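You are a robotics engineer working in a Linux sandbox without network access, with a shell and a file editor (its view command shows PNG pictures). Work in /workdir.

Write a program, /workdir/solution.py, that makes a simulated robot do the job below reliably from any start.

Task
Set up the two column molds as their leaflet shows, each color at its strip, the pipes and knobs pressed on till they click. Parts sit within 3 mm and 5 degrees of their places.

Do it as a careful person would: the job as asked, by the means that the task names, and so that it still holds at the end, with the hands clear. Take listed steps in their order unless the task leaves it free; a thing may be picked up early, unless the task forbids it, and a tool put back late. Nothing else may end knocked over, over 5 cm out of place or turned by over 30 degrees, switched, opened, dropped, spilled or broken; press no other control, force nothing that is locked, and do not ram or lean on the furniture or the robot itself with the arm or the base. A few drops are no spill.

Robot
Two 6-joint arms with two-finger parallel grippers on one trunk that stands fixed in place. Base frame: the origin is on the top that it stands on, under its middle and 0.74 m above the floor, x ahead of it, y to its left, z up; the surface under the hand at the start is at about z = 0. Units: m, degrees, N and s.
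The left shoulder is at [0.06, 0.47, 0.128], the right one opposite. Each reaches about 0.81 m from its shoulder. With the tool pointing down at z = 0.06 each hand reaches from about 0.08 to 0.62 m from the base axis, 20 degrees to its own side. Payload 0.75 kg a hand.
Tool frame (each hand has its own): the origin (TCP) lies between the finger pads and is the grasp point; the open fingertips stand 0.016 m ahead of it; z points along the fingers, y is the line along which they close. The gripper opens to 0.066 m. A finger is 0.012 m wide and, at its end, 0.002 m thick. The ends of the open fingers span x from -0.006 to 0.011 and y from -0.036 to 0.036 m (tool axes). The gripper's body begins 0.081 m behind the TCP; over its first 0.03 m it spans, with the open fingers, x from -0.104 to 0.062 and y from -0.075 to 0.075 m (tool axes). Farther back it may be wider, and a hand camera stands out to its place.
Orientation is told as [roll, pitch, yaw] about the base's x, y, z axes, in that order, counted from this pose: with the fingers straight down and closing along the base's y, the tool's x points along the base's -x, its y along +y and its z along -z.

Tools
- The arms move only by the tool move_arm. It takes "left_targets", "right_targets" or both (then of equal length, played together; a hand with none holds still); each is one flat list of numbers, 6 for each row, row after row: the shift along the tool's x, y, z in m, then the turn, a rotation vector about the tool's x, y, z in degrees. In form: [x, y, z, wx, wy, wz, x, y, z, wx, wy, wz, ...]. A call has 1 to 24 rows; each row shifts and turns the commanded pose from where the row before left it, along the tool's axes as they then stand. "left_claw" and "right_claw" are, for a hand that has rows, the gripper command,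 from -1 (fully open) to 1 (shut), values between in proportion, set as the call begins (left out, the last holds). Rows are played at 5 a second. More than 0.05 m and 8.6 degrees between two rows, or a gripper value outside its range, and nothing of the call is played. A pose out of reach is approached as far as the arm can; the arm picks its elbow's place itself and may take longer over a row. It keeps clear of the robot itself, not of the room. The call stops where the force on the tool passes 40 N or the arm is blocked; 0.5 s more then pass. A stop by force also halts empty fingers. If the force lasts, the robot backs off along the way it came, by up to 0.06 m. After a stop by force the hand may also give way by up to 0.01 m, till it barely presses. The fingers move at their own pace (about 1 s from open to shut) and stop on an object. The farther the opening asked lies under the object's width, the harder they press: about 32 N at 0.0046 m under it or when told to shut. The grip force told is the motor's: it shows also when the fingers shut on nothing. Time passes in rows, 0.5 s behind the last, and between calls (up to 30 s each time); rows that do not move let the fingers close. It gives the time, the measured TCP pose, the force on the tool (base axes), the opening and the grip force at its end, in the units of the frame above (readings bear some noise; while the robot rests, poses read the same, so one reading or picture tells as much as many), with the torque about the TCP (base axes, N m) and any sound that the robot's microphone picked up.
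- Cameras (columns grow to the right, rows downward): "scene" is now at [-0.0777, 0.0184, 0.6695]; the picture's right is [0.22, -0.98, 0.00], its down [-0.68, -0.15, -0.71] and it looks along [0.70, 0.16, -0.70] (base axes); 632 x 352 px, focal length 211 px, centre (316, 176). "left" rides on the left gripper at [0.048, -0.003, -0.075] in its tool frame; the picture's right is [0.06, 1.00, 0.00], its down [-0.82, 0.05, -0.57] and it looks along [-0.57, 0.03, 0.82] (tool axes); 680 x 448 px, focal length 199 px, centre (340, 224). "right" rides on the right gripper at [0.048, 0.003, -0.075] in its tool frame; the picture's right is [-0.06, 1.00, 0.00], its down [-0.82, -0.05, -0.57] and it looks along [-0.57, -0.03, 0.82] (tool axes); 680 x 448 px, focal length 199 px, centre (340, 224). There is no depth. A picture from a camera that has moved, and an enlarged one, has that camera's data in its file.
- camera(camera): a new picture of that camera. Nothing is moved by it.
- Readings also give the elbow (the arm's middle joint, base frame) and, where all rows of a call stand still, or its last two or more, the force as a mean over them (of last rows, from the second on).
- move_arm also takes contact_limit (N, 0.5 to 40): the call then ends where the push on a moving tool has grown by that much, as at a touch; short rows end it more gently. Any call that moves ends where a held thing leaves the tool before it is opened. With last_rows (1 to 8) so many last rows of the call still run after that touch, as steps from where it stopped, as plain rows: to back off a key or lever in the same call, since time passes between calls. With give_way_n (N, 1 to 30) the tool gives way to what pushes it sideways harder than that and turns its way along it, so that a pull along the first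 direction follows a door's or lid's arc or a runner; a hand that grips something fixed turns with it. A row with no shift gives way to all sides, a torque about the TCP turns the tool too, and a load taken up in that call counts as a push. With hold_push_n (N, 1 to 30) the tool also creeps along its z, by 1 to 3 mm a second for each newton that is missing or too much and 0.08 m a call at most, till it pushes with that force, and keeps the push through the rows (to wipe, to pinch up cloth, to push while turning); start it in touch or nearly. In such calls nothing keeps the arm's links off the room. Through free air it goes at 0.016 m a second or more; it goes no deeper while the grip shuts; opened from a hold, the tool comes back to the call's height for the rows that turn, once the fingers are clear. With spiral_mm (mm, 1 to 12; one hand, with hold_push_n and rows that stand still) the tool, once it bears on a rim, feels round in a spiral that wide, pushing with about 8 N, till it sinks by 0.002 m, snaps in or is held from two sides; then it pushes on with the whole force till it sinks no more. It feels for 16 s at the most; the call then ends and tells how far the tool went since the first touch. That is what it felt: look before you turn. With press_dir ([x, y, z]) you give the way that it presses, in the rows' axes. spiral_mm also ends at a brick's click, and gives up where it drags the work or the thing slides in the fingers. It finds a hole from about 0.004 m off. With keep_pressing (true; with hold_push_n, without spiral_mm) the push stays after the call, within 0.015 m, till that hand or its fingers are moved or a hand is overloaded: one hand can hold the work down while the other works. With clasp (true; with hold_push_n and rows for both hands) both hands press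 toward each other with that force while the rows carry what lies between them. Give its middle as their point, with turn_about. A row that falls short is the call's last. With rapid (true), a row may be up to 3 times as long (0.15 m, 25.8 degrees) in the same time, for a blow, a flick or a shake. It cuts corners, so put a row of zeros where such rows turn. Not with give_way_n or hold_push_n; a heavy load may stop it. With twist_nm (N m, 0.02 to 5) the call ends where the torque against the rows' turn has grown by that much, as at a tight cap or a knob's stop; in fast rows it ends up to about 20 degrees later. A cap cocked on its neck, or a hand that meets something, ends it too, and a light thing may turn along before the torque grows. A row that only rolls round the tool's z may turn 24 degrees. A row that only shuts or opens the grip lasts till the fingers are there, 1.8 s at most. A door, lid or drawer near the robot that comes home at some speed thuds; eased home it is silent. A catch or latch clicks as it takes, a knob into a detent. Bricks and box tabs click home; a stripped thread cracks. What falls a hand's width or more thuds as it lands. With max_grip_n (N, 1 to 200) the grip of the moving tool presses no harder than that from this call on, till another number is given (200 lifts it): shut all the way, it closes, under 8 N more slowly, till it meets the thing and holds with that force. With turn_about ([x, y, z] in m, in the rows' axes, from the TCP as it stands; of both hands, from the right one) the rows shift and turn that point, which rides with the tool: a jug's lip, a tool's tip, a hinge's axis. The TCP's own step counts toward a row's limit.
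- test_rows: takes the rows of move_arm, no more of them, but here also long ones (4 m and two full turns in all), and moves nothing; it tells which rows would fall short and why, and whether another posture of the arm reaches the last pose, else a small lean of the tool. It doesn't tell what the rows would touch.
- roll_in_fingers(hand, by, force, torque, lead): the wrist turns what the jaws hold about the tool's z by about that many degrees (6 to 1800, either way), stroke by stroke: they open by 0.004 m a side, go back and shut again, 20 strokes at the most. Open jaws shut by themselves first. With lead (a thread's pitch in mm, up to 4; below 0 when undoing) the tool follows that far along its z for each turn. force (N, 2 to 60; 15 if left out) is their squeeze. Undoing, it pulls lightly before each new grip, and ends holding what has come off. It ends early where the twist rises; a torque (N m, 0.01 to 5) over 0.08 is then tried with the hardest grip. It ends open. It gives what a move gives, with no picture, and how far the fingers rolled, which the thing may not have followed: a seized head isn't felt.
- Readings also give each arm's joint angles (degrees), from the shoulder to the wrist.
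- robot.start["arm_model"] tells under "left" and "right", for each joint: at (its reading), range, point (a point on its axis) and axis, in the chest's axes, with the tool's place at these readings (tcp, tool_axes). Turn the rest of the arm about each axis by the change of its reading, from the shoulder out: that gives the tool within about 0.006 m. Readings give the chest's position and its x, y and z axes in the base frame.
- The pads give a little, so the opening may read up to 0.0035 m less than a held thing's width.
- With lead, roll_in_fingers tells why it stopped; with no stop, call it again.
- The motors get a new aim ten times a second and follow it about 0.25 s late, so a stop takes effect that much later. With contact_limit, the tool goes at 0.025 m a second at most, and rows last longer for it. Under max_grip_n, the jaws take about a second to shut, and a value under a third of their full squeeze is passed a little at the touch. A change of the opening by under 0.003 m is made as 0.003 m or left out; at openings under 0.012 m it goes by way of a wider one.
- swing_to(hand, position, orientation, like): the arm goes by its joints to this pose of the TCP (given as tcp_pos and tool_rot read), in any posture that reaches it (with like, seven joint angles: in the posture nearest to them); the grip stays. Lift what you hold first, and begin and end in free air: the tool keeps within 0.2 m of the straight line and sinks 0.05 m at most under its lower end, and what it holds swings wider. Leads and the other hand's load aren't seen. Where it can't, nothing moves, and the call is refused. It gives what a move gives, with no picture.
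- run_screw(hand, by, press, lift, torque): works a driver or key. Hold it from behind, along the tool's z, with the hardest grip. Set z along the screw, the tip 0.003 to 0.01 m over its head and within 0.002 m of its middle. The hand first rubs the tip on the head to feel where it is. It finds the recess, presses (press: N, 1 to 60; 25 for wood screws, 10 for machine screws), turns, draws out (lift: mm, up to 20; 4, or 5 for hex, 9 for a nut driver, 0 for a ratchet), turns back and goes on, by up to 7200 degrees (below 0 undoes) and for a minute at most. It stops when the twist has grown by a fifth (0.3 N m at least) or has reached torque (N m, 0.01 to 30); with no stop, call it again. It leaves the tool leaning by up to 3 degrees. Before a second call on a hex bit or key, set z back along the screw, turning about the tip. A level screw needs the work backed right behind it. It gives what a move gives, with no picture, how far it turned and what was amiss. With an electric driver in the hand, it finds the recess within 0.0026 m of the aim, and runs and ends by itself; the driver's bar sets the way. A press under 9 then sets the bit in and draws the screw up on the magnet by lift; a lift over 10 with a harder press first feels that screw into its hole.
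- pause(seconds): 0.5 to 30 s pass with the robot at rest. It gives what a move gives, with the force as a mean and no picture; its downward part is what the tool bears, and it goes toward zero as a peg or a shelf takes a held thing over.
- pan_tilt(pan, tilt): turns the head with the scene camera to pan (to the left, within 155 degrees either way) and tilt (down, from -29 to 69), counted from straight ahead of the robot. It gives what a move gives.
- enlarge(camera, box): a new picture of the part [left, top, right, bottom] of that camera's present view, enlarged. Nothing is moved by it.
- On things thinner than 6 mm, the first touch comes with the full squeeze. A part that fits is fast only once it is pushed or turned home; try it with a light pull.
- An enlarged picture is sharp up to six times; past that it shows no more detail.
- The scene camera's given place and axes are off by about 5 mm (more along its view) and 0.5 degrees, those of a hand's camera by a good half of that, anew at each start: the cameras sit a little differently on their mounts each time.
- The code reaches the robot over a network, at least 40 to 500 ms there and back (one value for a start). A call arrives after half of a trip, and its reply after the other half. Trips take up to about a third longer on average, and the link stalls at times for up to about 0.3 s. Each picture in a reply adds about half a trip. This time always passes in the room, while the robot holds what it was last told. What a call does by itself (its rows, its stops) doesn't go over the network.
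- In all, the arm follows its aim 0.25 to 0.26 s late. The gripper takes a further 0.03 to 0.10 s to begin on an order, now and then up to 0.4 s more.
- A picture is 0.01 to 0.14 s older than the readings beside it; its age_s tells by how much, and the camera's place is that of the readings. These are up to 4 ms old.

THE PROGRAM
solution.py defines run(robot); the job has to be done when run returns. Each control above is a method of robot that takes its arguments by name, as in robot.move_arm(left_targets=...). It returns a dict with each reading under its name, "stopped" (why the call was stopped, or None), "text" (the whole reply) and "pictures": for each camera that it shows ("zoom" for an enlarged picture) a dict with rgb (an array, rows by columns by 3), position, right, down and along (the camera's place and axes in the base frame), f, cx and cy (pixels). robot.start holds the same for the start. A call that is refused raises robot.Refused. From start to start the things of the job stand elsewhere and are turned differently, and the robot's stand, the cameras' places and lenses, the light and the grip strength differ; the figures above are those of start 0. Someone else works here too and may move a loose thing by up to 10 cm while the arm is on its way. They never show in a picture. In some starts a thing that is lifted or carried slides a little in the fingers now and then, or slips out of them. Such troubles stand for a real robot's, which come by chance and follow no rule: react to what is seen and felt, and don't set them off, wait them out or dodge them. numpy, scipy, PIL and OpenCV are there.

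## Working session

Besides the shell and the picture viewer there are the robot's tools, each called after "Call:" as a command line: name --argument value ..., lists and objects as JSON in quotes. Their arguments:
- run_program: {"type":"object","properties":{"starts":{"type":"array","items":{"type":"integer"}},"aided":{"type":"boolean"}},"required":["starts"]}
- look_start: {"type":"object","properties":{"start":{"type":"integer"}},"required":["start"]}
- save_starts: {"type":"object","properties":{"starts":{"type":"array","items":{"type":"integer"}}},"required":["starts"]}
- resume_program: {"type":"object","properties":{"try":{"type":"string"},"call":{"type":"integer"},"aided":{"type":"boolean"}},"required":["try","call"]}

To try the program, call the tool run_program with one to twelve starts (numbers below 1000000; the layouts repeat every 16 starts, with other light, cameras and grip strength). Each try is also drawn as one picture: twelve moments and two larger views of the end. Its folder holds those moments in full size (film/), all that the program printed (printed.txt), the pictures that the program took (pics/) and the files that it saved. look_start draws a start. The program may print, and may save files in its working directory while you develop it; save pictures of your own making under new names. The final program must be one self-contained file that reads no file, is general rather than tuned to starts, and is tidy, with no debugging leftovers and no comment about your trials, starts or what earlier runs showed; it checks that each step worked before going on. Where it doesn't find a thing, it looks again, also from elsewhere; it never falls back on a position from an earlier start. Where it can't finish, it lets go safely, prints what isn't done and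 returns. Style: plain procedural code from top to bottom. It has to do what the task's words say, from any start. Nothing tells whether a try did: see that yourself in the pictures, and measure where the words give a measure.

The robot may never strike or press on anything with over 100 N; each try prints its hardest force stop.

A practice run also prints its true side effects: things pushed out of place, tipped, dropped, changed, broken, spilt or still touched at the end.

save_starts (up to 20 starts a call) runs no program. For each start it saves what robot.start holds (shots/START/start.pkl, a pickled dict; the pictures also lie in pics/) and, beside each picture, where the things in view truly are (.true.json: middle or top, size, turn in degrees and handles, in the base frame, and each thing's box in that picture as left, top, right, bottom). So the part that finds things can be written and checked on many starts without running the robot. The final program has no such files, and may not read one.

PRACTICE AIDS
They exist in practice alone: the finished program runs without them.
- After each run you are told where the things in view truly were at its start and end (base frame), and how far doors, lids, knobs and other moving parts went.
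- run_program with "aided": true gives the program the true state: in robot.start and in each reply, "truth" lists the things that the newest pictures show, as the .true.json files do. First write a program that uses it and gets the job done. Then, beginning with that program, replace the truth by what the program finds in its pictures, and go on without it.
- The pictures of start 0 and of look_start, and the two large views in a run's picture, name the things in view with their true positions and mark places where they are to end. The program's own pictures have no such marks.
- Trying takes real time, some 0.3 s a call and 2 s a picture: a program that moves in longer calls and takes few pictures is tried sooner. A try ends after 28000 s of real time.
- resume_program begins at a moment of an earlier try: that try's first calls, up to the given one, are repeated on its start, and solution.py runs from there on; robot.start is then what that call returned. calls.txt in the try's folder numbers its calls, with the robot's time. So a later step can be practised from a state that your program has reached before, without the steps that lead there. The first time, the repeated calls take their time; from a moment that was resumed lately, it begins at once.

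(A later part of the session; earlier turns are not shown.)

```bash
cd /workdir; wc -l src/*.py; cat dev/build.sh; cat dev/sum.sh; cat src/p1_head.py
```

```text
  154 src/p1_head.py
  147 src/p2_arm.py
  297 src/p3_edges.py
  219 src/p4_find.py
  288 src/p5_plan.py
  318 src/p6_look.py
  340 src/p7_handle.py
   76 src/p8_job.py
 1839 total
#!/bin/bash
# build.sh [nsteps] [checkpoint]   |  build.sh final
cd /workdir
if [ "$1" = final ]; then cat src/p*.py | grep -v '#D$' > solution.py
else (cat src/p*.py dev/tail.py $3; echo "NSTEPS=${1:-99}"; echo "RESUME='${2:+/workdir/$2}'") > solution.py; fi
python3 -m py_compile solution.py && wc -l solution.py
#!/bin/bash
# sum.sh RUN : one-line-per-event summary
for d in /workdir/runs/$1*; do echo "--- $(basename $d) $(tail -1 $d/log.txt) | $(tail -1 $d/printed.txt | cut -c1-100)"
 awk '/==== STEP/ && !/\(in /{st=$4" "$5} /TROUBLE|EXC|STOPPED|HEARD|FAULT/ && !/heard: snap/{print "   ",st,substr($0,1,170)} /no entry/{n[st]++} / plan .*False/{r=r" "st} END{s="";for(k in n)s=s" "k":"n[k]; if(s!=""||r!="")print "    misses"s" relays"r}' $d/log.txt; done
"""Sets up the two column molds in the leaflet's order: cups, pipes, screens, guide bar, knobs.

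Parts are found by colour in the head camera and measured by fitting their edges. The stand is the
reference that all three cameras and both arms are calibrated against. Units: m, rad, N.
"""
import re
from functools import lru_cache, partial
from itertools import compress, product
from types import SimpleNamespace as Record

import cv2
import numpy as np
from scipy import ndimage
from scipy.optimize import least_squares
from scipy.spatial import ConvexHull
from scipy.spatial.transform import Rotation

DEG = np.pi / 180
UP = np.array([0.0, 0.0, 1.0])

# The kit. A part's frame has z up, as assembled, and its origin in the middle of its foot.
STAND_HALF_WIDTH, STAND_HALF_LENGTH, STAND_HEIGHT, PLINTH_HEIGHT = 0.042, 0.089, 0.022, 0.009
SEAT_OFFSET, RECESS_RADIUS, RECESS_DEPTH = 0.046, 0.0289, 0.01
STRIP_NEAR, STRIP_FAR, STRIP_HALF_LENGTH = -0.0402, -0.0318, 0.0182
CUP_RADIUS, CUP_BORE, CUP_HEIGHT, CUP_CHAMFER, CUP_FLOOR = 0.028, 0.0253, 0.024, 0.0012, 0.006
PIPE_RADIUS, PIPE_BORE, PIPE_LENGTH, PIPE_CHAMFER = 0.025, 0.0224, 0.1, 0.0002
DISC_RADIUS, DISC_HEIGHT = 0.0212, 0.0035
ROD_RADIUS, ROD_LENGTH, ROD_TIP_RADIUS, ROD_TAPER = 0.004, 0.142, 0.0025, 0.002
BAR_HALF_WIDTH, BAR_HALF_LENGTH, BAR_HEIGHT, HOLE_RADIUS = 0.011, 0.08, 0.015, 0.00495
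LUG_HALF_WIDTH, LUG_HALF_LENGTH, LUG_HEIGHT = 0.009, 0.0195, 0.004
KNOB_RADIUS, KNOB_HEIGHT, KNOB_ROUNDING, KNOB_BORE_DEPTH = 0.011, 0.02, 0.002, 0.012

# The arms.
SHOULDER = np.array([0.06, 0.47, 0.128])
UPPER_ARM, FOREARM, HAND_LENGTH = np.array([0.05955, 0.0, 0.3]), 0.3, 0.1998
FLANGE_TO_TOOL = np.array([[0.0, 0.0, 1.0], [0.0, 1.0, 0.0], [-1.0, 0.0, 0.0]])
TOOL_DOWN = np.diag([-1.0, 1.0, -1.0])
JOINT_LOW = np.array([-100, -26, 24, -100, 15, -170]) * DEG
JOINT_HIGH = np.array([100, 66, 165, 100, 121, 170]) * DEG
PARKED = np.array([0, -15, 85, 0, 90, 0]) * DEG
STIFFNESS = np.array([60.0, 230.0, 235.0, 60.0, 150.0, 30.0])
SAG_PER_LEVER = np.array([0, 2.6, 1.3, 4.5, 1.7, 0]) * DEG
JOINT_PLAY = np.array([0.16, 0.6, 0.3, 0.12, 0.15, 0.14]) * DEG
FULL_OPENING = 0.066

# Corners of a finger in tool axes, y counted outward from the opening: four at the tip, four at the root.
FINGER = np.array([[-0.0019, 0.0, 0.0147], [0.0079, 0.0, 0.0147], [-0.0019, 0.0015, 0.0147], [0.0079, 0.0015, 0.0147],
                   [-0.024, 0.0061, -0.046], [0.02, 0.0061, -0.046], [-0.02, 0.0285, -0.046], [0.0199, 0.0285, -0.046]])
FINGER_CARRIAGE = ([-0.025, 0.0, -0.08], [0.024, 0.029, -0.042])
FINGER_RAIL = ([-0.038, -0.075, -0.1], [0.03, 0.075, -0.078])

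# The other bulk of a hand, as boxes in tool axes: motor, depth camera, hand camera.
HAND_BOXES = (([-0.04, -0.022, -0.135], [0.02, 0.022, -0.1]), ([-0.112, -0.021, -0.137], [-0.06, 0.021, -0.095]),
              ([0.03, -0.014, -0.1], [0.062, 0.014, -0.07]))

# The table is mapped on this grid. Things on it that are no part of the kit count as this high.
GRID_STEP = 0.004
GRID_X, GRID_Y = np.arange(-0.1, 0.8, GRID_STEP), np.arange(-0.6, 0.76, GRID_STEP)
TABLE = np.stack(np.broadcast_arrays(GRID_X[:, None], GRID_Y, 0.0), -1)
CLUTTER_HEIGHT, LEAFLET_HEIGHT, LEAFLET_SLOPE = 0.04, 0.27, np.tan(19 * DEG)

# How each kind is held: the width between the fingers, the spare room on each side when they open, the height
# of the pinch on the part and its depth in the tool, the squeeze, the tool's best tilt from the part's axis,
# and the share of its edges that have to show before the fingers close.
HOLDS = {
    "cup": Record(width=0.056, spare=0.005, height=0.018, depth=0.01, force=12, tilt=0, support=0.7),
    "pipe": Record(width=0.05, spare=0.008, height=0.058, depth=0.007, force=30, tilt=45, support=0.65),
    "screen": Record(width=0.008, spare=0.011, height=0.124, depth=0.007, force=20, tilt=0, support=0.7),
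    "fallen screen": Record(width=0.008, spare=0.007, height=0.071, depth=0.011, force=20, tilt=60, support=0.7),
    "bar": Record(width=0.022, spare=0.008, height=0.0105, depth=0.01, force=20, tilt=0, support=0.75),
    "bar on edge": Record(width=0.0105, spare=0.005, height=0.006, depth=0.009, force=20, tilt=0, support=0.75),
    "knob": Record(width=0.022, spare=0.008, height=0.012, depth=0.009, force=30, tilt=0, support=0.7),
}
PINCH_X, HOVER = 0.002, 0.06
AWKWARD = 10

# Where each kind ends: the height of its foot, the kind that takes it, how far above that it is first looked at,
# its slant as it enters, and whether it is pressed on till it clicks.
CUP_FOOT = STAND_HEIGHT - RECESS_DEPTH
PIPE_FOOT = CUP_FOOT + CUP_FLOOR
SEATS = {
    "cup": Record(height=CUP_FOOT, onto="stand", staging=0.025, slant=6 * DEG, clicks=False),
    "pipe": Record(height=PIPE_FOOT, onto="cup", staging=0.025, slant=0, clicks=True),
    "screen": Record(height=PIPE_FOOT, onto="pipe", staging=0.02, slant=0, clicks=False),
    "bar": Record(height=PIPE_FOOT + PIPE_LENGTH - LUG_HEIGHT, onto="screen", staging=0.04, slant=0, clicks=False),
    "knob": Record(height=PIPE_FOOT + ROD_LENGTH - KNOB_BORE_DEPTH, onto="screen", staging=0.06, slant=0, clicks=True),
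}
PRESS_FORCES = (5, 10, 15, 20, 25, 30)
PARTS = [("screen", "pink"), ("screen", "blue"), ("knob", "pink"), ("knob", "blue"), ("bar", "tan"),
         ("pipe", "grey"), ("pipe", "grey"), ("cup", "grey"), ("cup", "grey")]
STEPS = [(kind, colour) for kind in SEATS for colour in ([None] if kind == "bar" else ["blue", "pink"])]
ATTEMPTS = 14
HEAD_DIRECTIONS = ((12, 58), (28, 52), (-5, 52))

world = Record()


class Trouble(Exception):
    """A step did not work."""


# ---------------------------------------------------------------- poses


def spin(axis, angle):
    """Rotation matrices about the x (0), y (1) or z (2) axis."""
    angle = np.asarray(angle, float)
    i, j = (axis + 1) % 3, (axis + 2) % 3
    R = np.zeros(angle.shape + (3, 3))
    R[..., axis, axis] = 1
    R[..., i, i] = R[..., j, j] = np.cos(angle)
    R[..., j, i] = np.sin(angle)
    R[..., i, j] = -np.sin(angle)
    return R


def pose(position=(0, 0, 0), R=np.eye(3)):
    position = np.asarray(position, float)
    T = np.zeros(np.broadcast_shapes(position.shape[:-1], R.shape[:-2]) + (4, 4))
    T[..., :3, :3], T[..., :3, 3], T[..., 3, 3] = R, position, 1
    return T


def inverse(T):
    return np.linalg.inv(T)


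def carry(T, points):
    return np.asarray(points) @ np.swapaxes(T[..., :3, :3], -1, -2) + (T[..., None, :3, 3] if T.ndim > 2 else T[:3, 3])


def shifted(T, shift):
    return pose(T[..., :3, 3] + shift, T[..., :3, :3])


def nudged(T, twist):
    """The pose turned about its origin by twist[:3] and shifted by twist[3:]."""
    return pose(T[:3, 3] + twist[3:], Rotation.from_rotvec(twist[:3]).as_matrix() @ T[:3, :3])


def twist_between(start, end):
    return np.r_[Rotation.from_matrix(end[:3, :3] @ start[:3, :3].T).as_rotvec(), end[:3, 3] - start[:3, 3]]


def length(vectors):
    return np.linalg.norm(vectors, axis=-1)


def unit(vectors):
    return vectors / (length(vectors)[..., None] + 1e-12)


def lean(T):
    return np.arccos(np.clip(T[2, 2], -1, 1))
```

```bash
cd /workdir; cat src/p7*.py
```

```text
# ---------------------------------------------------------------- fine motion


def glide(arm, goal, pace=0.012, touching=False, **options):
    """Moves the tool along a straight line to the pose goal; with a contact limit, as far as that lets it."""
    start = tool_pose(arm)
    way = twist_between(start, goal)
    count = int(length(way[3:]) / pace) + 1
    q = joints_for(arm, np.array([nudged(start, way * (i + 1) / count) for i in range(count)]))
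    if np.isnan(q).any():
        raise Trouble("a pose is out of reach")
    arrived = drive(arm, [aim_for(arm, now, last) for now, last in zip(q, [arm.q, *q])], pace + 0.004, touching, **options)
    note("  glide", twist_between(tool_pose(arm), goal)[:3] / DEG, twist_between(tool_pose(arm), goal)[3:] * 1000)  #D
    if not arrived and not options:
        raise Trouble("the hand met something")


def steer(arm, offset, goal, gap, tolerance, turn_tolerance=3 * DEG):
    """Brings the frame that rides at offset on the tool to gap above goal.

    It is lined up so that lowering the shoulder alone, which disturbs the other joints least, lands it on goal.
    Returns the sideways miss of that landing.
    """
    weights = 1 / np.array([1.2 * DEG, 1.2 * DEG, turn_tolerance / 2, 0.0002, 0.0002, 0.0002])
    reluctance = np.diag(1 / (np.array([3, 100, 0.6, 0.8, 1, 2]) * DEG))
    for attempt in range(12):
        T = tool_pose(arm) @ offset
        J, error = jacobian(arm, arm.q, T[:3, 3]), twist_between(T, goal)
        left = error - J[:, 1] * error[5] / J[5, 1]
        miss, height = length(left[3:5]), -error[5]
        note("  steer", left[:3] / DEG, left[3:5] * 1000, height * 1000)  #D
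        level = length(left[:2]) < 1.3 * DEG * (1 + attempt / 5) and abs(left[2]) < turn_tolerance
        if (miss < tolerance * (1 + attempt / 5) and level and abs(height - gap) < 0.0025) or attempt == 11:
            return miss
        step = np.linalg.lstsq(np.vstack([J * weights[:, None], reluctance]), np.r_[error * weights, np.zeros(6)], rcond=None)[0]
        step[1] += gap / J[5, 1]
        step[1] *= abs(step[1] * J[5, 1]) > 0.002
        step *= np.abs(step) > 0.04 * DEG
        drive(arm, [np.where(step, aim_for(arm, arm.q + 0.85 * step), arm.aim)], pace=0.006)


def lower_shoulder(arm, offset, height):
    """Lowers the frame at offset towards this height by the shoulder alone. Returns where it got to."""
    T = tool_pose(arm) @ offset
    q = arm.q + np.eye(6)[1] * (height - T[2, 3]) / jacobian(arm, arm.q, T[:3, 3])[5, 1]
    drive(arm, [np.where(np.arange(6) == 1, aim_for(arm, q), arm.aim)], pace=0.003, touching=True)
    return (tool_pose(arm) @ offset)[2, 3]


def press(arm, offset, goal, force):
    """Pushes the frame at offset straight down with about this force, in line with goal. Returns its height."""
    T = tool_pose(arm) @ offset
    q = joints_for(arm, shifted(goal, UP * (T[2, 3] - goal[2, 3])) @ inverse(offset))
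    q = arm.q if np.isnan(q).any() else q
    torque, (sag, play) = -force * jacobian(arm, arm.q, T[:3, 3])[5], lag_at(arm, q)
    drive(arm, [q + sag + torque / STIFFNESS + play * np.clip(torque, -1, 1)], pace=0.004, touching=True)
    note("  press", force, twist_between(goal, tool_pose(arm) @ offset)[:3] / DEG, twist_between(goal, tool_pose(arm) @ offset)[3:] * 1000, arm.force, world.clicked)  #D
    return (tool_pose(arm) @ offset)[2, 3]


def back_off(arm):
    """Draws the fingers away from what is between them, or lifts what they hold clear, as far as the arm reaches."""
    tool, distance = tool_pose(arm), HOVER
    if arm.held is not None:
        while distance < 0.14 and distance_to(carry(tool, load_of(arm)) + distance * UP, known_bodies()).min() < 0.008:
            distance += 0.02
    for share in (1, 0.85, 0.7, 0.4):
        goal = shifted(tool, share * distance * way_out(tool))
        if not np.isnan(joints_for(arm, goal)).any():
            return glide(arm, goal, 0.008)


# ---------------------------------------------------------------- picking up


def look_at_loose(arm, part, reach):
    """Refits a loose part in the hand's picture. Tells whether it was there.

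    From the head, a fallen part may have been mistaken for its flipped self, so that is tried as well.
    """
    before, others, fits = part.T, known_bodies(part), []
    view = hand_view(arm, points_of(part), reach + 0.01)
    doubtful = part.fell and part.kind in ("cup", "bar", "knob") and reach > 0.01
    for part.T in [before, flipped(part.kind, before)] if doubtful else [before]:
        fit_on_table(view, part, others, reach, 3 * DEG, give=0.002)
        note("look", part.kind, twist_between(before, part.T)[:3] / DEG, twist_between(before, part.T)[3:] * 1000, part.support, part.shown)  #D
        keep("look" + "f" * int(part.T[:3, 2] @ before[:3, 2] < 0), view, [part], others)  #D
        if part.shown >= 20 and part.support > HOLDS[part.kind].support - 0.05 * min(len(part.refuted), 2):
            fits.append(((part.support - 0.6) * part.shown * (0.2 + holes_agree(view, part, others)), part.T))
    part.T = max(fits, key=lambda entry: entry[0])[1] if fits else before
    if part.T[:3, 2] @ before[:3, 2] < 0:
        part.colouring = 0
        raise Trouble("it lies the other way round")
    return bool(fits)


def confirm(arm, part, reach):
    if not look_at_loose(arm, part, reach):
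        refute(part)
        raise Trouble("it was not where it had been seen")


def look_in_hand(arm, view=None):
    """Measures how the held part sits between the fingers, where it may have slid or swung."""
    part, tool, before = arm.held, tool_pose(arm), arm.in_hand
    part.T = tool @ before
    view = view or hand_view(arm, points_of(part), 0.015)
    pinch = pose([PINCH_X, 0, arm.hold.depth])
    swings, x, z = (grid.ravel() for grid in np.meshgrid(np.arange(-12, 12.1, 1.5) * DEG, *[np.linspace(-0.009, 0.009, 19)] * 2))
    poses = tool @ pinch @ pose(np.c_[x, 0 * x, z], spin(1, swings)) @ inverse(pinch) @ before
    fits, others = [], known_bodies()
    for bonus, part.T in ((0.05, part.T), (0, poses[edge_scores(view, part, poses, others).argmax()])):
        fit([view], [part], [loose(part, np.array([1, 3, 2]) * DEG, 0.002, tool[:3, :3])], others, sigmas=(2.5, 1.5, 1, 1))
        fits.append((part.support + bonus, part.T))
    part.support, part.T = max([*fits, (0.55, tool @ before)], key=lambda entry: entry[0])
    arm.in_hand = inverse(tool) @ part.T
    note("in hand", part.kind, twist_between(before, arm.in_hand)[:3] / DEG, twist_between(before, arm.in_hand)[3:] * 1000, [f[0] for f in fits], part.shown, arm.opening)  #D
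    keep("hand", view, [part])  #D


def pick_up(part, plan):
    """Takes a part by the planned grasp, guided by the hand's camera, and lifts it."""
    arm, hold = plan.arm, plan.hold

    def grasp(gap):
        return shifted(part.T @ plan.grasp, gap * way_out(part.T @ plan.grasp))

    part.T = plan.start
    set_grip(arm, opening_for(hold))
    travel(arm, joints_for(arm, grasp(HOVER)))
    confirm(arm, part, 0.014)
    glide(arm, grasp(0.028))
    confirm(arm, part, 0.005)
    steer(arm, pose(), grasp(0.022), 0.002, 0.0015, 1.5 * DEG)
    glide(arm, grasp(0.005), 0.006)
    look_at_loose(arm, part, 0.004)
    steer(arm, pose(), grasp(0), 0, 0.0012, 1.5 * DEG)
    arm.hold, arm.in_hand = hold, inverse(tool_pose(arm)) @ part.T
    set_grip(arm, 0, hold.force)
    note("gripped", arm.opening, twist_between(inverse(plan.grasp), arm.in_hand)[:3] / DEG, twist_between(inverse(plan.grasp), arm.in_hand)[3:] * 1000)  #D
    if not holds(arm):
        set_grip(arm, opening_for(hold))
        part.colouring = np.inf
        raise Trouble("the fingers missed it")
    arm.in_hand[1, 3] -= carry(arm.in_hand @ plan.grasp, [PINCH_X, 0, hold.depth])[1]
    arm.held, arm.tries, arm.taken_at = part, 0, tool_pose(arm)
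    part.origin, part.delivered, part.refuted = part.T, False, []
    back_off(arm)
    look_in_hand(arm)


# ---------------------------------------------------------------- setting down


def stage(arm, goal, lift, slant=0.0):
    """Carries the held part to lift above goal, turned as suits the arm. Returns that turn, in the part's frame.

    A slant about the pinch lets one edge dip into a hole first, which then guides the rest like a funnel.
    That edge should face the shoulder, towards which the hand drifts as it sinks.
    """
    part, hold = arm.held, arm.hold
    pinch = pose(R=spin(2, np.arctan2(-arm.in_hand[1, 0], arm.in_hand[1, 1])))
    slants = [pinch @ pose(R=spin(1, angle)) @ inverse(pinch) for angle in {slant, -slant}]
    turns = np.concatenate([turns_about_axis(part.kind) @ T for T in slants])
    tools = goal @ turns @ inverse(arm.in_hand)
    costs = pose_costs(arm, shifted(tools, 0.004 * UP), hold, new_body(part.kind, goal), lift - 0.004)
    costs += 20 * (goal @ turns)[:, :2, 2] @ unit(goal[:2, 3] - arm.shoulder[:2]) * bool(slant)
    if not np.isfinite(costs.min()):
        raise Trouble("it can't be set down as it is held")
    travel(arm, joints_for(arm, shifted(tools[costs.argmin()], lift * UP)))
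    return turns[costs.argmin()]


def release(arm):
    """Takes the strain off and opens the fingers."""
    part, hold = arm.held, arm.hold
    drive(arm, [aim_for(arm, arm.q)], pace=0.004, touching=True)
    part.T, part.colouring, arm.held = tool_pose(arm) @ arm.in_hand, np.inf, None
    set_grip(arm, opening_for(hold), hold.force)


def set_down(arm, goal):
    """Sets the held part on the table."""
    part = arm.held
    goal = goal @ stage(arm, goal, HOVER)
    look_in_hand(arm)
    glide(arm, shifted(goal, 0.008 * UP) @ inverse(arm.in_hand))
    steer(arm, arm.in_hand, goal, 0.005, 0.004)
    lower_shoulder(arm, arm.in_hand, goal[2, 3] - 0.004)
    release(arm)
    part.T, part.fell = goal, part.fell and lean(goal) > 60 * DEG
    back_off(arm)


def put_back(arm):
    """Returns the hand to where it took its part, lowers that till it rests, and opens the fingers."""
    travel(arm, joints_for(arm, shifted(arm.taken_at, HOVER * way_out(arm.taken_at))))
    look_in_hand(arm)
    resting = arm.held.origin @ inverse(arm.in_hand)
    let_go(arm, arm.taken_at if np.isnan(joints_for(arm, resting)).any() else resting)


def let_go(arm, goal):
    glide(arm, shifted(goal, 0.02 * UP))
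    glide(arm, shifted(goal, -0.003 * UP), 0.004, touching=True, contact_limit=15)
    release(arm)
    back_off(arm)


def part_for(kind, colour):
    """The part of this kind that is placed at the strip of this colour."""
    return next(part for part in world.parts if part.placed and part.kind == kind and part.seat == colour)


def nominal_pose(kind, colour):
    return world.stand.T @ pose([0, world.seats.get(colour, 0), SEATS[kind].height])


def entry_pose(kind, colour):
    """The pose in which a part is about to enter its place, from where the parts below it truly are."""
    T = nominal_pose(kind, colour)
    if kind == "cup":
        return shifted(T, RECESS_DEPTH * UP)
    if kind == "bar":
        tips = [carry(part_for("screen", seat).T, ROD_LENGTH * UP) for seat in sorted(world.seats, key=world.seats.get)]
        along = tips[1] - tips[0]
        return pose(np.mean(tips, 0) - LUG_HEIGHT * UP, spin(2, np.arctan2(-along[0], along[1])))
    below = part_for(SEATS[kind].onto, colour)
    return pose(carry(below.T, height_of(below.kind) * UP), T[:3, :3])


def staging_height(kind, colour):
    return entry_pose(kind, colour)[2, 3] - SEATS[kind].height + SEATS[kind].staging


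def locate_rod(screen, view):
    """Finds where a screen's rod stands in its pipe, if the view shows its tip from above."""
    nominal, others, eye = nominal_pose("screen", screen.seat), known_bodies(screen), view.T[:3, 3]
    tip = carry(screen.T, ring(ROD_RADIUS, ROD_LENGTH, 1)[:, :3])
    if min(unit(tip[0] - eye) @ np.c_[-UP, view.T[:3, 2]]) < 0.8:
        return
    if hidden(tip, eye, blockers(view, others)).any() or not in_frame(view, project(view, tip)).all():
        return
    shifts = level_grid(0.003, 0.00027)
    screen.T = shifted(nominal, shifts[(edge_scores(view, screen, shifted(nominal, shifts), others) - length(shifts) / 0.002).argmax()])
    fit([view], [screen], [loose(screen, 1e-5, [0.0005, 0.0005, 1e-5])], others, sigmas=(1.5, 1, 1))
    note("rod", screen.seat, (screen.T[:3, 3] - nominal[:3, 3]) * 1000, screen.shown, screen.support)  #D
    keep("rod", view, [screen], others)  #D


def look_at_work(arm, newcomer=None):
    """Measures the hand camera's pose, the placed parts and the held part in one picture."""
    built = [part for part in world.parts if part.placed]
    for part in built:
        if part.kind in ("cup", "pipe"):
            part.T = nominal_pose(part.kind, part.seat)
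    if arm.held is not None:
        arm.held.T = tool_pose(arm) @ arm.in_hand
    view = hand_view(arm, points_of(world.stand, *built, *filter(None, [arm.held])))
    slack = [(part, 4 if part is newcomer else 1) for part in built if part.kind != "screen"]
    if not sight_stand(arm, view, parts=[(part, [1e-3, 1e-3, 0.004 * k], [0.0004 * k, 0.0004 * k, 0.0001]) for part, k in slack]):
        raise Trouble("the stand was not where it had been seen")
    if arm.held is not None:
        look_in_hand(arm, view)
        view.riders[1] = (arm.held, inverse(arm.lens) @ arm.in_hand)
    for part in built:
        if part.kind == "screen":
            locate_rod(part, view)


def enter(arm, colour, turn):
    """Lines the held part up over its place and lowers it until it has entered. Returns its pose at the entry.

    If it keeps landing on the rim, it is aimed farther and farther round the measured place.
    """
    kind = arm.held.kind
    gap = 0.005 + CUP_RADIUS * lean(turn)
    for attempt in range(10):
        look_at_work(arm)
        glide(arm, shifted(entry_pose(kind, colour) @ turn, (gap + 0.004) * UP) @ inverse(arm.in_hand), 0.006)
        look_at_work(arm)
        entry = shifted(entry_pose(kind, colour) @ turn, spin(2, 2.4 * attempt) @ [0.0006 * max(attempt - 1, 0) ** 0.5, 0, 0])
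        steer(arm, arm.in_hand, entry, gap + 0.001, 0.0006, (0.4 if kind == "bar" else 5) * DEG)
        if any(lower_shoulder(arm, arm.in_hand, entry[2, 3] - stroke) < entry[2, 3] - 0.003 for stroke in (0.005, 0.008)):
            look_in_hand(arm)
            note("entry", kind, attempt, twist_between(entry, arm.held.T)[:3] / DEG, twist_between(entry, arm.held.T)[3:] * 1000, arm.force)  #D
            if arm.held.T[2, 3] < entry[2, 3] - 0.002 and lean(arm.held.T) < lean(entry) + 3 * DEG:
                return entry
        note("no entry", kind, attempt, twist_between(entry, tool_pose(arm) @ arm.in_hand)[3:] * 1000, arm.force)  #D
        glide(arm, shifted(entry, SEATS[kind].staging * UP) @ inverse(arm.in_hand), 0.006)
    raise Trouble("it doesn't go in")


def press_home(arm, final):
    """Presses the held part down, harder and harder, till it clicks."""
    for attempt in range(3):
        for force in PRESS_FORCES:
            if world.clicked:
                return
            if press(arm, arm.in_hand, final, force) < final[2, 3] - 0.005:
                break
        if world.clicked:
            return
        drive(arm, [aim_for(arm, arm.q)], pace=0.004, touching=True)
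        look_at_work(arm)
    raise Trouble("it doesn't click")


def install(arm, colour):
    """Puts the held part into its place, lets go and checks that it sits there."""
    part, seat = arm.held, SEATS[arm.held.kind]
    home = nominal_pose(part.kind, colour)
    arm.tries, world.clicked = arm.tries + 1, False
    turn = stage(arm, home, staging_height(part.kind, colour), seat.slant)
    part.delivered, part.seat = True, colour
    world.turn = turn; checkpoint("in", part.kind + str(colour))  #D
    entry = enter(arm, colour, turn)
    final = shifted(entry, UP * (home[2, 3] - entry[2, 3]))
    if entry[2, 3] - final[2, 3] > 0.015:
        glide(arm, shifted(final, 0.005 * UP) @ inverse(arm.in_hand), 0.004, touching=True)
    if part.kind == "screen":
        final = home @ turn
        steer(arm, arm.in_hand, final, 0.004, 0.0006)
    for stroke in (0.001, 0.004):
        if lower_shoulder(arm, arm.in_hand, final[2, 3] - stroke) < final[2, 3] + 0.0015:
            break
    note("lowered", twist_between(final, tool_pose(arm) @ arm.in_hand)[3:] * 1000, arm.force)  #D
    if seat.clicks:
        press_home(arm, final)
    release(arm)
    let_go_at = part.T
    part.T, part.placed, part.support = final if part.kind in ("bar", "knob") else home, True, 0.0
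    back_off(arm)
    look_at_work(arm, part)
    note("placed", part.kind, colour, twist_between(home, part.T)[3:] * 1000, lean(part.T) / DEG, part.support)  #D
    if not seat.clicks and not sits_in_place(part):
        part.T, part.placed = let_go_at, False
        raise Trouble("it is not seen to sit in its place")
```

```bash
cd /workdir; cat src/p8*.py; cat src/p5*.py
```

```text
# ---------------------------------------------------------------- the job


def begin(robot):
    """Sets up what is known and lifts both hands aside."""
    vars(world).clear()
    vars(world).update(robot=robot, clicked=False, random=np.random.default_rng(0), part=None, setbacks=0, seats={},
                       head_error=pose(), head_direction=None, stand=new_body("stand", None))
    world.cameras = {name: new_view(picture, None) for name, picture in robot.start["pictures"].items()}
    world.arms = {side: new_arm(side, robot.start) for side in ("right", "left")}
    world.parts = [new_body(kind, None, colour) for kind, colour in PARTS]
    for arm in world.arms.values():
        measure_lens(arm, robot.start["pictures"][arm.side])
        drive(arm, [arm.aim - np.eye(6)[1] * 12 * DEG, aim_for(arm, PARKED)])


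def is_done(kind, colour):
    return any(part.placed and part.kind == kind and part.seat == colour for part in world.parts)


def advance(kind, colour):
    """Brings a part to its place, or else to where it can be taken there from."""
    choices = [part for part in world.parts if part.kind == kind and not part.placed and part.colour in (colour, "grey", "tan")]
    survey(choices)
    if is_done(kind, colour):
        return
    for arm in world.arms.values():
        if arm.held is not None:
            return install(arm, colour) if arm.tries == 1 else put_back(arm)
    goal, lift = nominal_pose(kind, colour), staging_height(kind, colour) + 0.008
    for world.part in sorted((part for part in choices if part.T is not None), key=lambda part: length(part.T[:3, 3] - goal[:3, 3])):
        plan = plan_for(world.part, goal, lift)
        if plan.cost < np.inf:
            break
    else:
        refute(world.part)
        raise Trouble("it can't be reached")
    note("plan", kind, colour, plan.arm.side, np.arctan2(plan.grasp[2, 0], -plan.grasp[2, 2]) / DEG, plan.cost, plan.goal is goal)  #D
    learn_arm(plan.arm)
    pick_up(world.part, plan)
    return install(plan.arm, colour) if plan.goal is goal else set_down(plan.arm, plan.goal)


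def succeeds(action, *arguments):
    """Runs an action and tells whether it went without trouble."""
    try:
        action(*arguments)
    except (Trouble, world.robot.Refused) as trouble:
        print(f"Trouble: {trouble}")
        note("TROUBLE", trouble)  #D
        return False
    return True


def run(robot):
    begin(robot)
    for kind, colour in STEPS:
        checkpoint(kind, colour)  #D
        world.setbacks = 0
        for _ in range(ATTEMPTS):
            if not is_done(kind, colour) and not succeeds(advance, kind, colour):
                world.setbacks += 1
                for arm in world.arms.values():
                    if not is_parked(arm):
                        succeeds(back_off, arm)
        if not is_done(kind, colour):
            break
    for arm in world.arms.values():
        if arm.held is not None and not succeeds(put_back, arm) and arm.held is not None:
            tool = tool_pose(arm)
            succeeds(let_go, arm, shifted(tool, -carry(tool, load_of(arm))[:, 2].min() * UP))
        succeeds(park, arm)
    missing = [" ".join(filter(None, (colour, kind))) for kind, colour in STEPS if not is_done(kind, colour)]
    print("Not done: " + ", ".join(missing) if missing else "Both molds are set up.")


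# ---------------------------------------------------------------- keeping clear


def distance_to(points, bodies):
    """Distance from each point to the nearest of the bodies, taken as solid; below zero inside."""
    nearest = np.ones(points.shape[:-1])
    for body in bodies:
        local = (points - body.T[:3, 3]) @ body.T[:3, :3]
        if body.kind in ("stand", "bar"):
            size = surface(body.kind).max(0)
            pieces = [np.abs(local - UP * size[2] / 2) - size * [1, 1, 0.5]]
        else:
            cylinders = {"cup": [(CUP_RADIUS, CUP_HEIGHT)], "pipe": [(PIPE_RADIUS, PIPE_LENGTH)], "knob": [(KNOB_RADIUS, KNOB_HEIGHT)],
                         "screen": [(DISC_RADIUS, DISC_HEIGHT), (ROD_RADIUS + 0.002, ROD_LENGTH)]}[body.kind]
            radial = np.hypot(local[..., 0], local[..., 1])
            pieces = [np.stack([radial - radius, np.abs(local[..., 2] - height / 2) - height / 2], -1) for radius, height in cylinders]
        for beyond in pieces:
            nearest = np.minimum(nearest, length(np.maximum(beyond, 0)) + np.minimum(beyond.max(-1), 0))
    return nearest


def box_points(low, high):
    """Points on the edges and faces of a box."""
    axes = [np.linspace(a, b, int((b - a) / 0.018) + 2) for a, b in zip(low, high)]
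    points = np.array(list(product(*axes)))
    return points[((points == low) | (points == high)).any(1)]


@lru_cache(maxsize=16)
def hand_points(opening):
    """Points of the fingers, and of the rest of the hand, in tool axes."""
    finger = np.vstack([FINGER[:4] + share * (FINGER[4:] - FINGER[:4]) for share in (0, 0.15, 0.3, 0.5, 0.75, 1)])
    bulk = [box_points(*box) for box in (FINGER_RAIL, *HAND_BOXES)] + on_both_fingers(box_corners(*FINGER_CARRIAGE), opening)
    return np.vstack(on_both_fingers(finger, opening)), np.vstack(bulk)


def distance_to_room(points):
    """Distance from each point to the leaflets, the wall, the head's pole and what else lies on the table."""
    x, y, z = np.moveaxis(points, -1, 0)
    cells = [np.clip(((axis - grid[0]) / GRID_STEP + 0.5).astype(int), 0, len(grid) - 1) for axis, grid in ((x, GRID_X), (y, GRID_Y))]
    return np.min([np.hypot(world.clutter[cells[0], cells[1]], np.maximum(z - CLUTTER_HEIGHT, 0)),
                   np.maximum(before_backdrop(points), z - LEAFLET_HEIGHT), world.wall - 0.01 - y, np.hypot(x, y) - 0.05], 0)


def distance_to_link(points, start, end):
    start, way = start[:, None], (end - start)[:, None]
    share = np.clip(((points - start) * way).sum(-1) / (way * way).sum(-1), 0, 1)
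    return length(points - start - share[..., None] * way)


def clearance(arm, q, opening, bodies, target=None, load=None):
    """The least room that the arm has at each of the joint angles q; load is a held part's points in tool axes.

    At a target the fingers are guided by sight: they may all but touch it, and their other room counts threefold.
    """
    T, joints, _ = chain(arm, q + arm.offsets)
    T, (shoulder, _, elbow, wrist, _, _) = arm.correction @ T, carry(arm.correction, joints)
    fingers, bulk = (carry(T, points) for points in hand_points(round(opening, 3)))
    shares = np.linspace(0, 1, 7)[:, None]
    links = np.concatenate([elbow[:, None] + shares * (wrist - elbow)[:, None],
                            wrist[:, None] + 0.06 * shares[::3] * T[:, None, :3, 2]], 1)
    hand = bulk if load is None else np.concatenate([bulk, carry(T, load)], 1)

    def room(points, obstacles):
        return np.min([distance_to(points, obstacles), distance_to_room(points), points[..., 2]], (0, 2))

    rooms = [room(fingers, bodies) * (3 if target else 1), room(hand, bodies + [target] * bool(target)) - 0.002,
             room(links, bodies) - 0.045]
    rooms.append(100 * distance_to(fingers, [target] * bool(target)).min(1))
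    rooms.append(distance_to_link(hand, elbow, wrist + 0.2 * (elbow - wrist)).min(1) - 0.03)
    rooms.append(distance_to_link(hand, shoulder - 0.1 * UP, elbow).min(1) - 0.07)
    parked = world.arms["left" if arm.side == "right" else "right"].shoulder[1]
    rooms.append(np.abs(hand[..., 1] - parked).min(1) - 0.1)
    return np.min(rooms, 0)


def known_bodies(without=None):
    """The stand and all parts whose place is known and that are not in a hand."""
    held = [arm.held for arm in world.arms.values()]
    return [body for body in [world.stand, *world.parts]
            if body.T is not None and body is not without and not any(body is part for part in held)]


def load_of(arm):
    return None if arm.held is None else carry(arm.in_hand, surface(arm.held.kind))


def route(arm, goal):
    """Joint angles to pass through on a clear way to goal, found by growing a tree from each end."""
    bodies, load, ends = known_bodies(), load_of(arm), np.array([arm.q, goal])
    at_ends = clearance(arm, ends, arm.opening, bodies, load=load)
    scale = np.array([0.5, 0.5, 0.4, 0.25, 0.25, 0.12])

    def clear(start, end):
        q = np.linspace(start, end, int(length((end - start) * scale) / 0.015) + 2)
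        needed = np.minimum(0.03, (at_ends - 0.003 + 0.15 * length((q[:, None] - ends) * scale)).min(1))
        return all(np.all(clearance(arm, q[i::4], arm.opening, bodies, load=load) > needed[i::4]) for i in range(min(4, len(q))))

    trees = [[[arm.q]], [[goal]]]
    path = [arm.q, goal] if clear(arm.q, goal) else None
    for attempt in range(600):
        if path:
            break
        mine, other = trees[attempt % 2], trees[1 - attempt % 2]
        if attempt < 80:
            raised = ends[0] + world.random.random() * (ends[1] - ends[0]) - np.array([0, 12, 8, 0, 0, 0]) * DEG
            q = np.clip(raised + world.random.normal(size=6) * 10 * DEG, JOINT_LOW, JOINT_HIGH)
        else:
            q = world.random.uniform(JOINT_LOW, JOINT_HIGH)
        branch = min(mine, key=lambda nodes: length((nodes[-1] - q) * scale))
        q = branch[-1] + (q - branch[-1]) * min(1.0, 0.15 / length((q - branch[-1]) * scale))
        if clear(branch[-1], q):
            mine.append(branch + [q])
            facing = min(other, key=lambda nodes: length((nodes[-1] - q) * scale))
            if clear(q, facing[-1]):
                path = (mine[-1] + facing[::-1])[::1 - 2 * (attempt % 2)]
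    if not path:
        raise Trouble("no clear way for the arm")
    short, at = [], 0
    while at < len(path) - 1:
        at = next(i for i in range(len(path) - 1, at, -1) if i == at + 1 or clear(path[at], path[i]))
        short.append(path[at])
    return short


def travel(arm, goal):
    """Takes the arm through free air to the joint angles goal."""
    if np.isnan(goal).any():
        raise Trouble("a pose is out of reach")
    arm.correction = arm.mounting
    stops = [arm.q] + route(arm, goal)
    slowing = goal + (stops[-2] - goal) * min(0.5, 2 * DEG / (np.abs(stops[-2] - goal).max() + 1e-9))
    aims = [aim_for(arm, q, q) for q in stops[1:-1]] + [aim_for(arm, q, stops[-2]) for q in (slowing, (slowing + 3 * goal) / 4, goal)]
    arrived = drive(arm, aims, 0.04 if arm.held is None else 0.03)
    miss = twist_between(tool_pose(arm), tool_pose(arm, goal))
    note("  travel", len(stops) - 1, miss[:3] / DEG, miss[3:] * 1000)  #D
    if not arrived or length(miss[:3]) > 6 * DEG or length(miss[3:]) > 0.02:
        raise Trouble("the arm was stopped on its way")


# ---------------------------------------------------------------- choosing grasps


def turns_about_axis(kind):
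    """The turns after which a part fits its place just the same."""
    return pose(R=spin(2, np.arange(0, 360, 180 if kind == "bar" else 15) * DEG))


def hold_for(kind, T):
    return HOLDS["bar on edge" if is_on_edge(kind, T) else "fallen screen" if kind == "screen" and lean(T) > 45 * DEG else kind]


def opening_for(hold):
    return hold.width + 2 * hold.spare


def grasps_for(kind, hold, makeshift):
    """Tool poses in a part's frame, and their costs. Those along the first index differ by a turn that doesn't matter.

    Makeshift grasps only serve to move a part on the table. The bar is then also taken off its middle, or with the
    hand leaning away from what stands beside it.
    """
    tilts = np.arange(-180, 180, 7.5)
    variants = [(pose(), 0, 0)]
    if hold is HOLDS["bar on edge"]:
        variants = [(pose([0, y, (BAR_HEIGHT + LUG_HEIGHT) / 2], spin(1, 90 * DEG)) @ turn, 0, 20 * abs(y))
                    for y in (0, -0.019, 0.019, -0.072, 0.072) for turn in turns_about_axis(kind)]
    elif hold is HOLDS["fallen screen"]:
        variants = [(pose(z * UP), 0, 20 * abs(z)) for z in (0, -0.045, -0.025, 0.02, 0.04)]
    elif makeshift and kind == "bar":
        variants += [(pose([0, y, 0]), 0, 20 * abs(y)) for y in (-0.03, 0.03, -0.06, 0.06)]
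        variants += [(pose(0.00015 * abs(roll) * UP), roll, abs(roll) / 8) for roll in (-8, 8, -15, 15)]
    elif makeshift and kind in ("cup", "knob"):
        variants += [(pose((height_of(kind) - 2 * hold.height) * UP), 0, 0.5)]
    grasps, costs = [], []
    for frame, roll, cost in variants:
        R = spin(2, 90 * DEG) @ spin(1, tilts * DEG) @ spin(0, roll * DEG) @ TOOL_DOWN
        grasps.append(frame @ pose(hold.height * UP - R @ [PINCH_X, 0, hold.depth], R))
        costs.append(cost + np.minimum(((np.abs(tilts) - hold.tilt) / 25) ** 2, 2 if makeshift else np.inf))
    return turns_about_axis(kind)[:, None] @ np.concatenate(grasps), np.concatenate(costs)


def way_out(tool):
    """The direction nearest to upward in which open fingers leave what lies between them."""
    return unit(UP - tool[..., :3, 1] * tool[..., 2:3, 1])


def share_of_stand_in_view(arm, q):
    camera = world.cameras[arm.side]
    seen = carry(inverse(tool_pose(arm, q) @ arm.lens) @ world.stand.T, surface("stand"))
    return in_frame(camera, camera.centre + camera.f * seen[..., :2] / np.maximum(seen[..., 2:], 1e-4)).mean(-1)


def pose_costs(arm, tools, hold, target, lift):
    """How awkward it is to come down by lift to each tool pose; infinite where it can't be done."""
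    stages = np.array([joints_for(arm, shifted(tools, share * lift * way_out(tools))) for share in (0, 0.4, 1)])
    usable = ~np.isnan(stages).any((0, -1)) & (tools[..., 2, 2] < -0.4) & (np.abs(tools[..., 2, 1]) < 0.82)
    costs = np.full(usable.shape, np.inf)
    if usable.any():
        q = stages[:, usable]
        bodies = known_bodies(world.part)
        room = np.min([clearance(arm, stage, opening_for(hold), bodies, target) for stage in q], 0)
        margin = np.minimum(q - JOINT_LOW, JOINT_HIGH - q).min(0)
        awkward = 4 * ramp(room, 0.02, 0.005) ** 2 + 2 * (ramp(margin, 10 * DEG, 0) ** 2).sum(-1)
        awkward += 0.4 * q[0, :, 3] ** 2 + 0.1 * q[0, :, 5] ** 2 + 6 * tools[usable][:, 2, 1] ** 2
        awkward += 3 * ramp(q[..., 2].max(0), 125 * DEG, 155 * DEG) ** 2
        if distance_to(target.T[:3, 3] * [1, 1, 0], [world.stand]) < 0.001:
            awkward += 20 * ramp(share_of_stand_in_view(arm, q[-1]), 0.7, 0.1) ** 2
        costs[usable] = np.where((room > 0.006) & (margin.min(-1) > 0), awkward, np.inf)
    return costs


def ways_to_take(kind, start, makeshift=False):
    """For each arm, the grasps by which it can take a part from start, with their costs. Either end of a pipe will do."""
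    hold, ways = hold_for(kind, start), []
    grasps, grasp_costs = grasps_for(kind, hold, makeshift)
    for arm, T in product(world.arms.values(), [start, flipped(kind, start)] if kind == "pipe" else [start]):
        costs = pose_costs(arm, T @ grasps, hold, new_body(kind, T), HOVER) + grasp_costs + 0.5 * (not arm.sightings)
        costs += 0.5 * world.setbacks * world.random.random(costs.shape)
        possible = np.isfinite(costs.min(0))
        if possible.any():
            ways.append(Record(kind=kind, arm=arm, hold=hold, start=T, grasps=grasps[:, possible], costs=costs[:, possible]))
    return ways


def plan_move(ways, goal, lift):
    """The best of these ways to take a part that lets it be set down at goal. Its cost is infinite if there is none."""
    plans = [Record(cost=np.inf)]
    for way in ways:
        costs = way.costs + pose_costs(way.arm, goal @ way.grasps, way.hold, new_body(way.kind, goal), lift).min(0)
        grasp = way.grasps[np.unravel_index(costs.argmin(), costs.shape)]
        plans.append(Record(arm=way.arm, hold=way.hold, start=way.start, grasp=grasp, goal=goal, cost=costs.min()))
    return min(plans, key=lambda plan: plan.cost)


def free_places():
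    """Places on the table with much room around them, the nearest to the stand first."""
    places = TABLE[::8, ::8].reshape(-1, 3)
    places = places[(places[:, 0] > 0.14) & (np.abs(places[:, 1] - 0.1) < 0.35)] + 0.01 * UP
    room = np.minimum(distance_to(places, known_bodies(world.part)), distance_to_room(places))
    order = np.argsort(0.25 * length(places - world.stand.T[:3, 3]) - np.minimum(room, 0.09))
    return [places[i] * [1, 1, 0] for i in order if room[i] > 0.04]


def lies_free(kind, T):
    points = carry(T, surface(kind))
    return min(distance_to(points, known_bodies(world.part)).min(), distance_to_room(points).min()) > 0.015


def spots_at(place, kind, T):
    """The poses in which a part that now has the pose T could be set down at this place, none more overturned than it is.

    A bar that lies on its edge is also set down leaning so far that it drops onto its lugs.
    """
    rests = [tipped(kind, degrees) for degrees in (37, -37, 90, -90)] if is_on_edge(kind, T) else rest_poses(kind)
    turns = {"bar": (0, 90), "pipe": (0, 90)}.get(kind, (0, 90, 180, 270))
    spots = [pose(place, spin(2, turn * DEG)) @ rest for rest in rests if lean(rest) < lean(T) + 5 * DEG
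             for turn in (turns[:1] if looks_same_turned(kind, rest) else turns)]
    return [spot for spot in spots if lies_free(kind, spot)]


def onward_cost(kind, T, goal, lift):
    """What it costs to bring a part on from T to goal, if need be after righting it where it lies."""
    if kind == "bar" and lean(T) < 45 * DEG:
        T = level(T)
    cost = plan_move(ways_to_take(kind, T), goal, lift).cost
    if cost < AWKWARD or lean(T) < 45 * DEG:
        return cost
    ways, place = ways_to_take(kind, T, makeshift=True), middle_of(new_body(kind, T)) * [1, 1, 0]
    righted = [spot for spot in spots_at(place, kind, T) if lean(spot) < lean(T) - 45 * DEG]
    return min([cost] + [12 * lean(T) + plan_move(ways, spot, HOVER).cost for spot in righted])


def plan_for(part, goal, lift):
    """The best move of a part to goal or, if that is awkward, to another place or side from which it can be brought on."""
    best = plan_move(ways_to_take(part.kind, part.T), goal, lift)
    ways = ways_to_take(part.kind, part.T, makeshift=True) if best.cost > AWKWARD else []
    for count, place in enumerate(free_places()[::3]):
        if not ways or best.cost < 6 + 3 * max(count - 3, 0):
            break
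        for spot in spots_at(place, part.kind, part.T):
            plan = plan_move(ways, spot, HOVER)
            if plan.cost < best.cost:
                plan.cost += onward_cost(part.kind, spot, goal, lift)
                best = plan if plan.cost < best.cost else best
    return best
```

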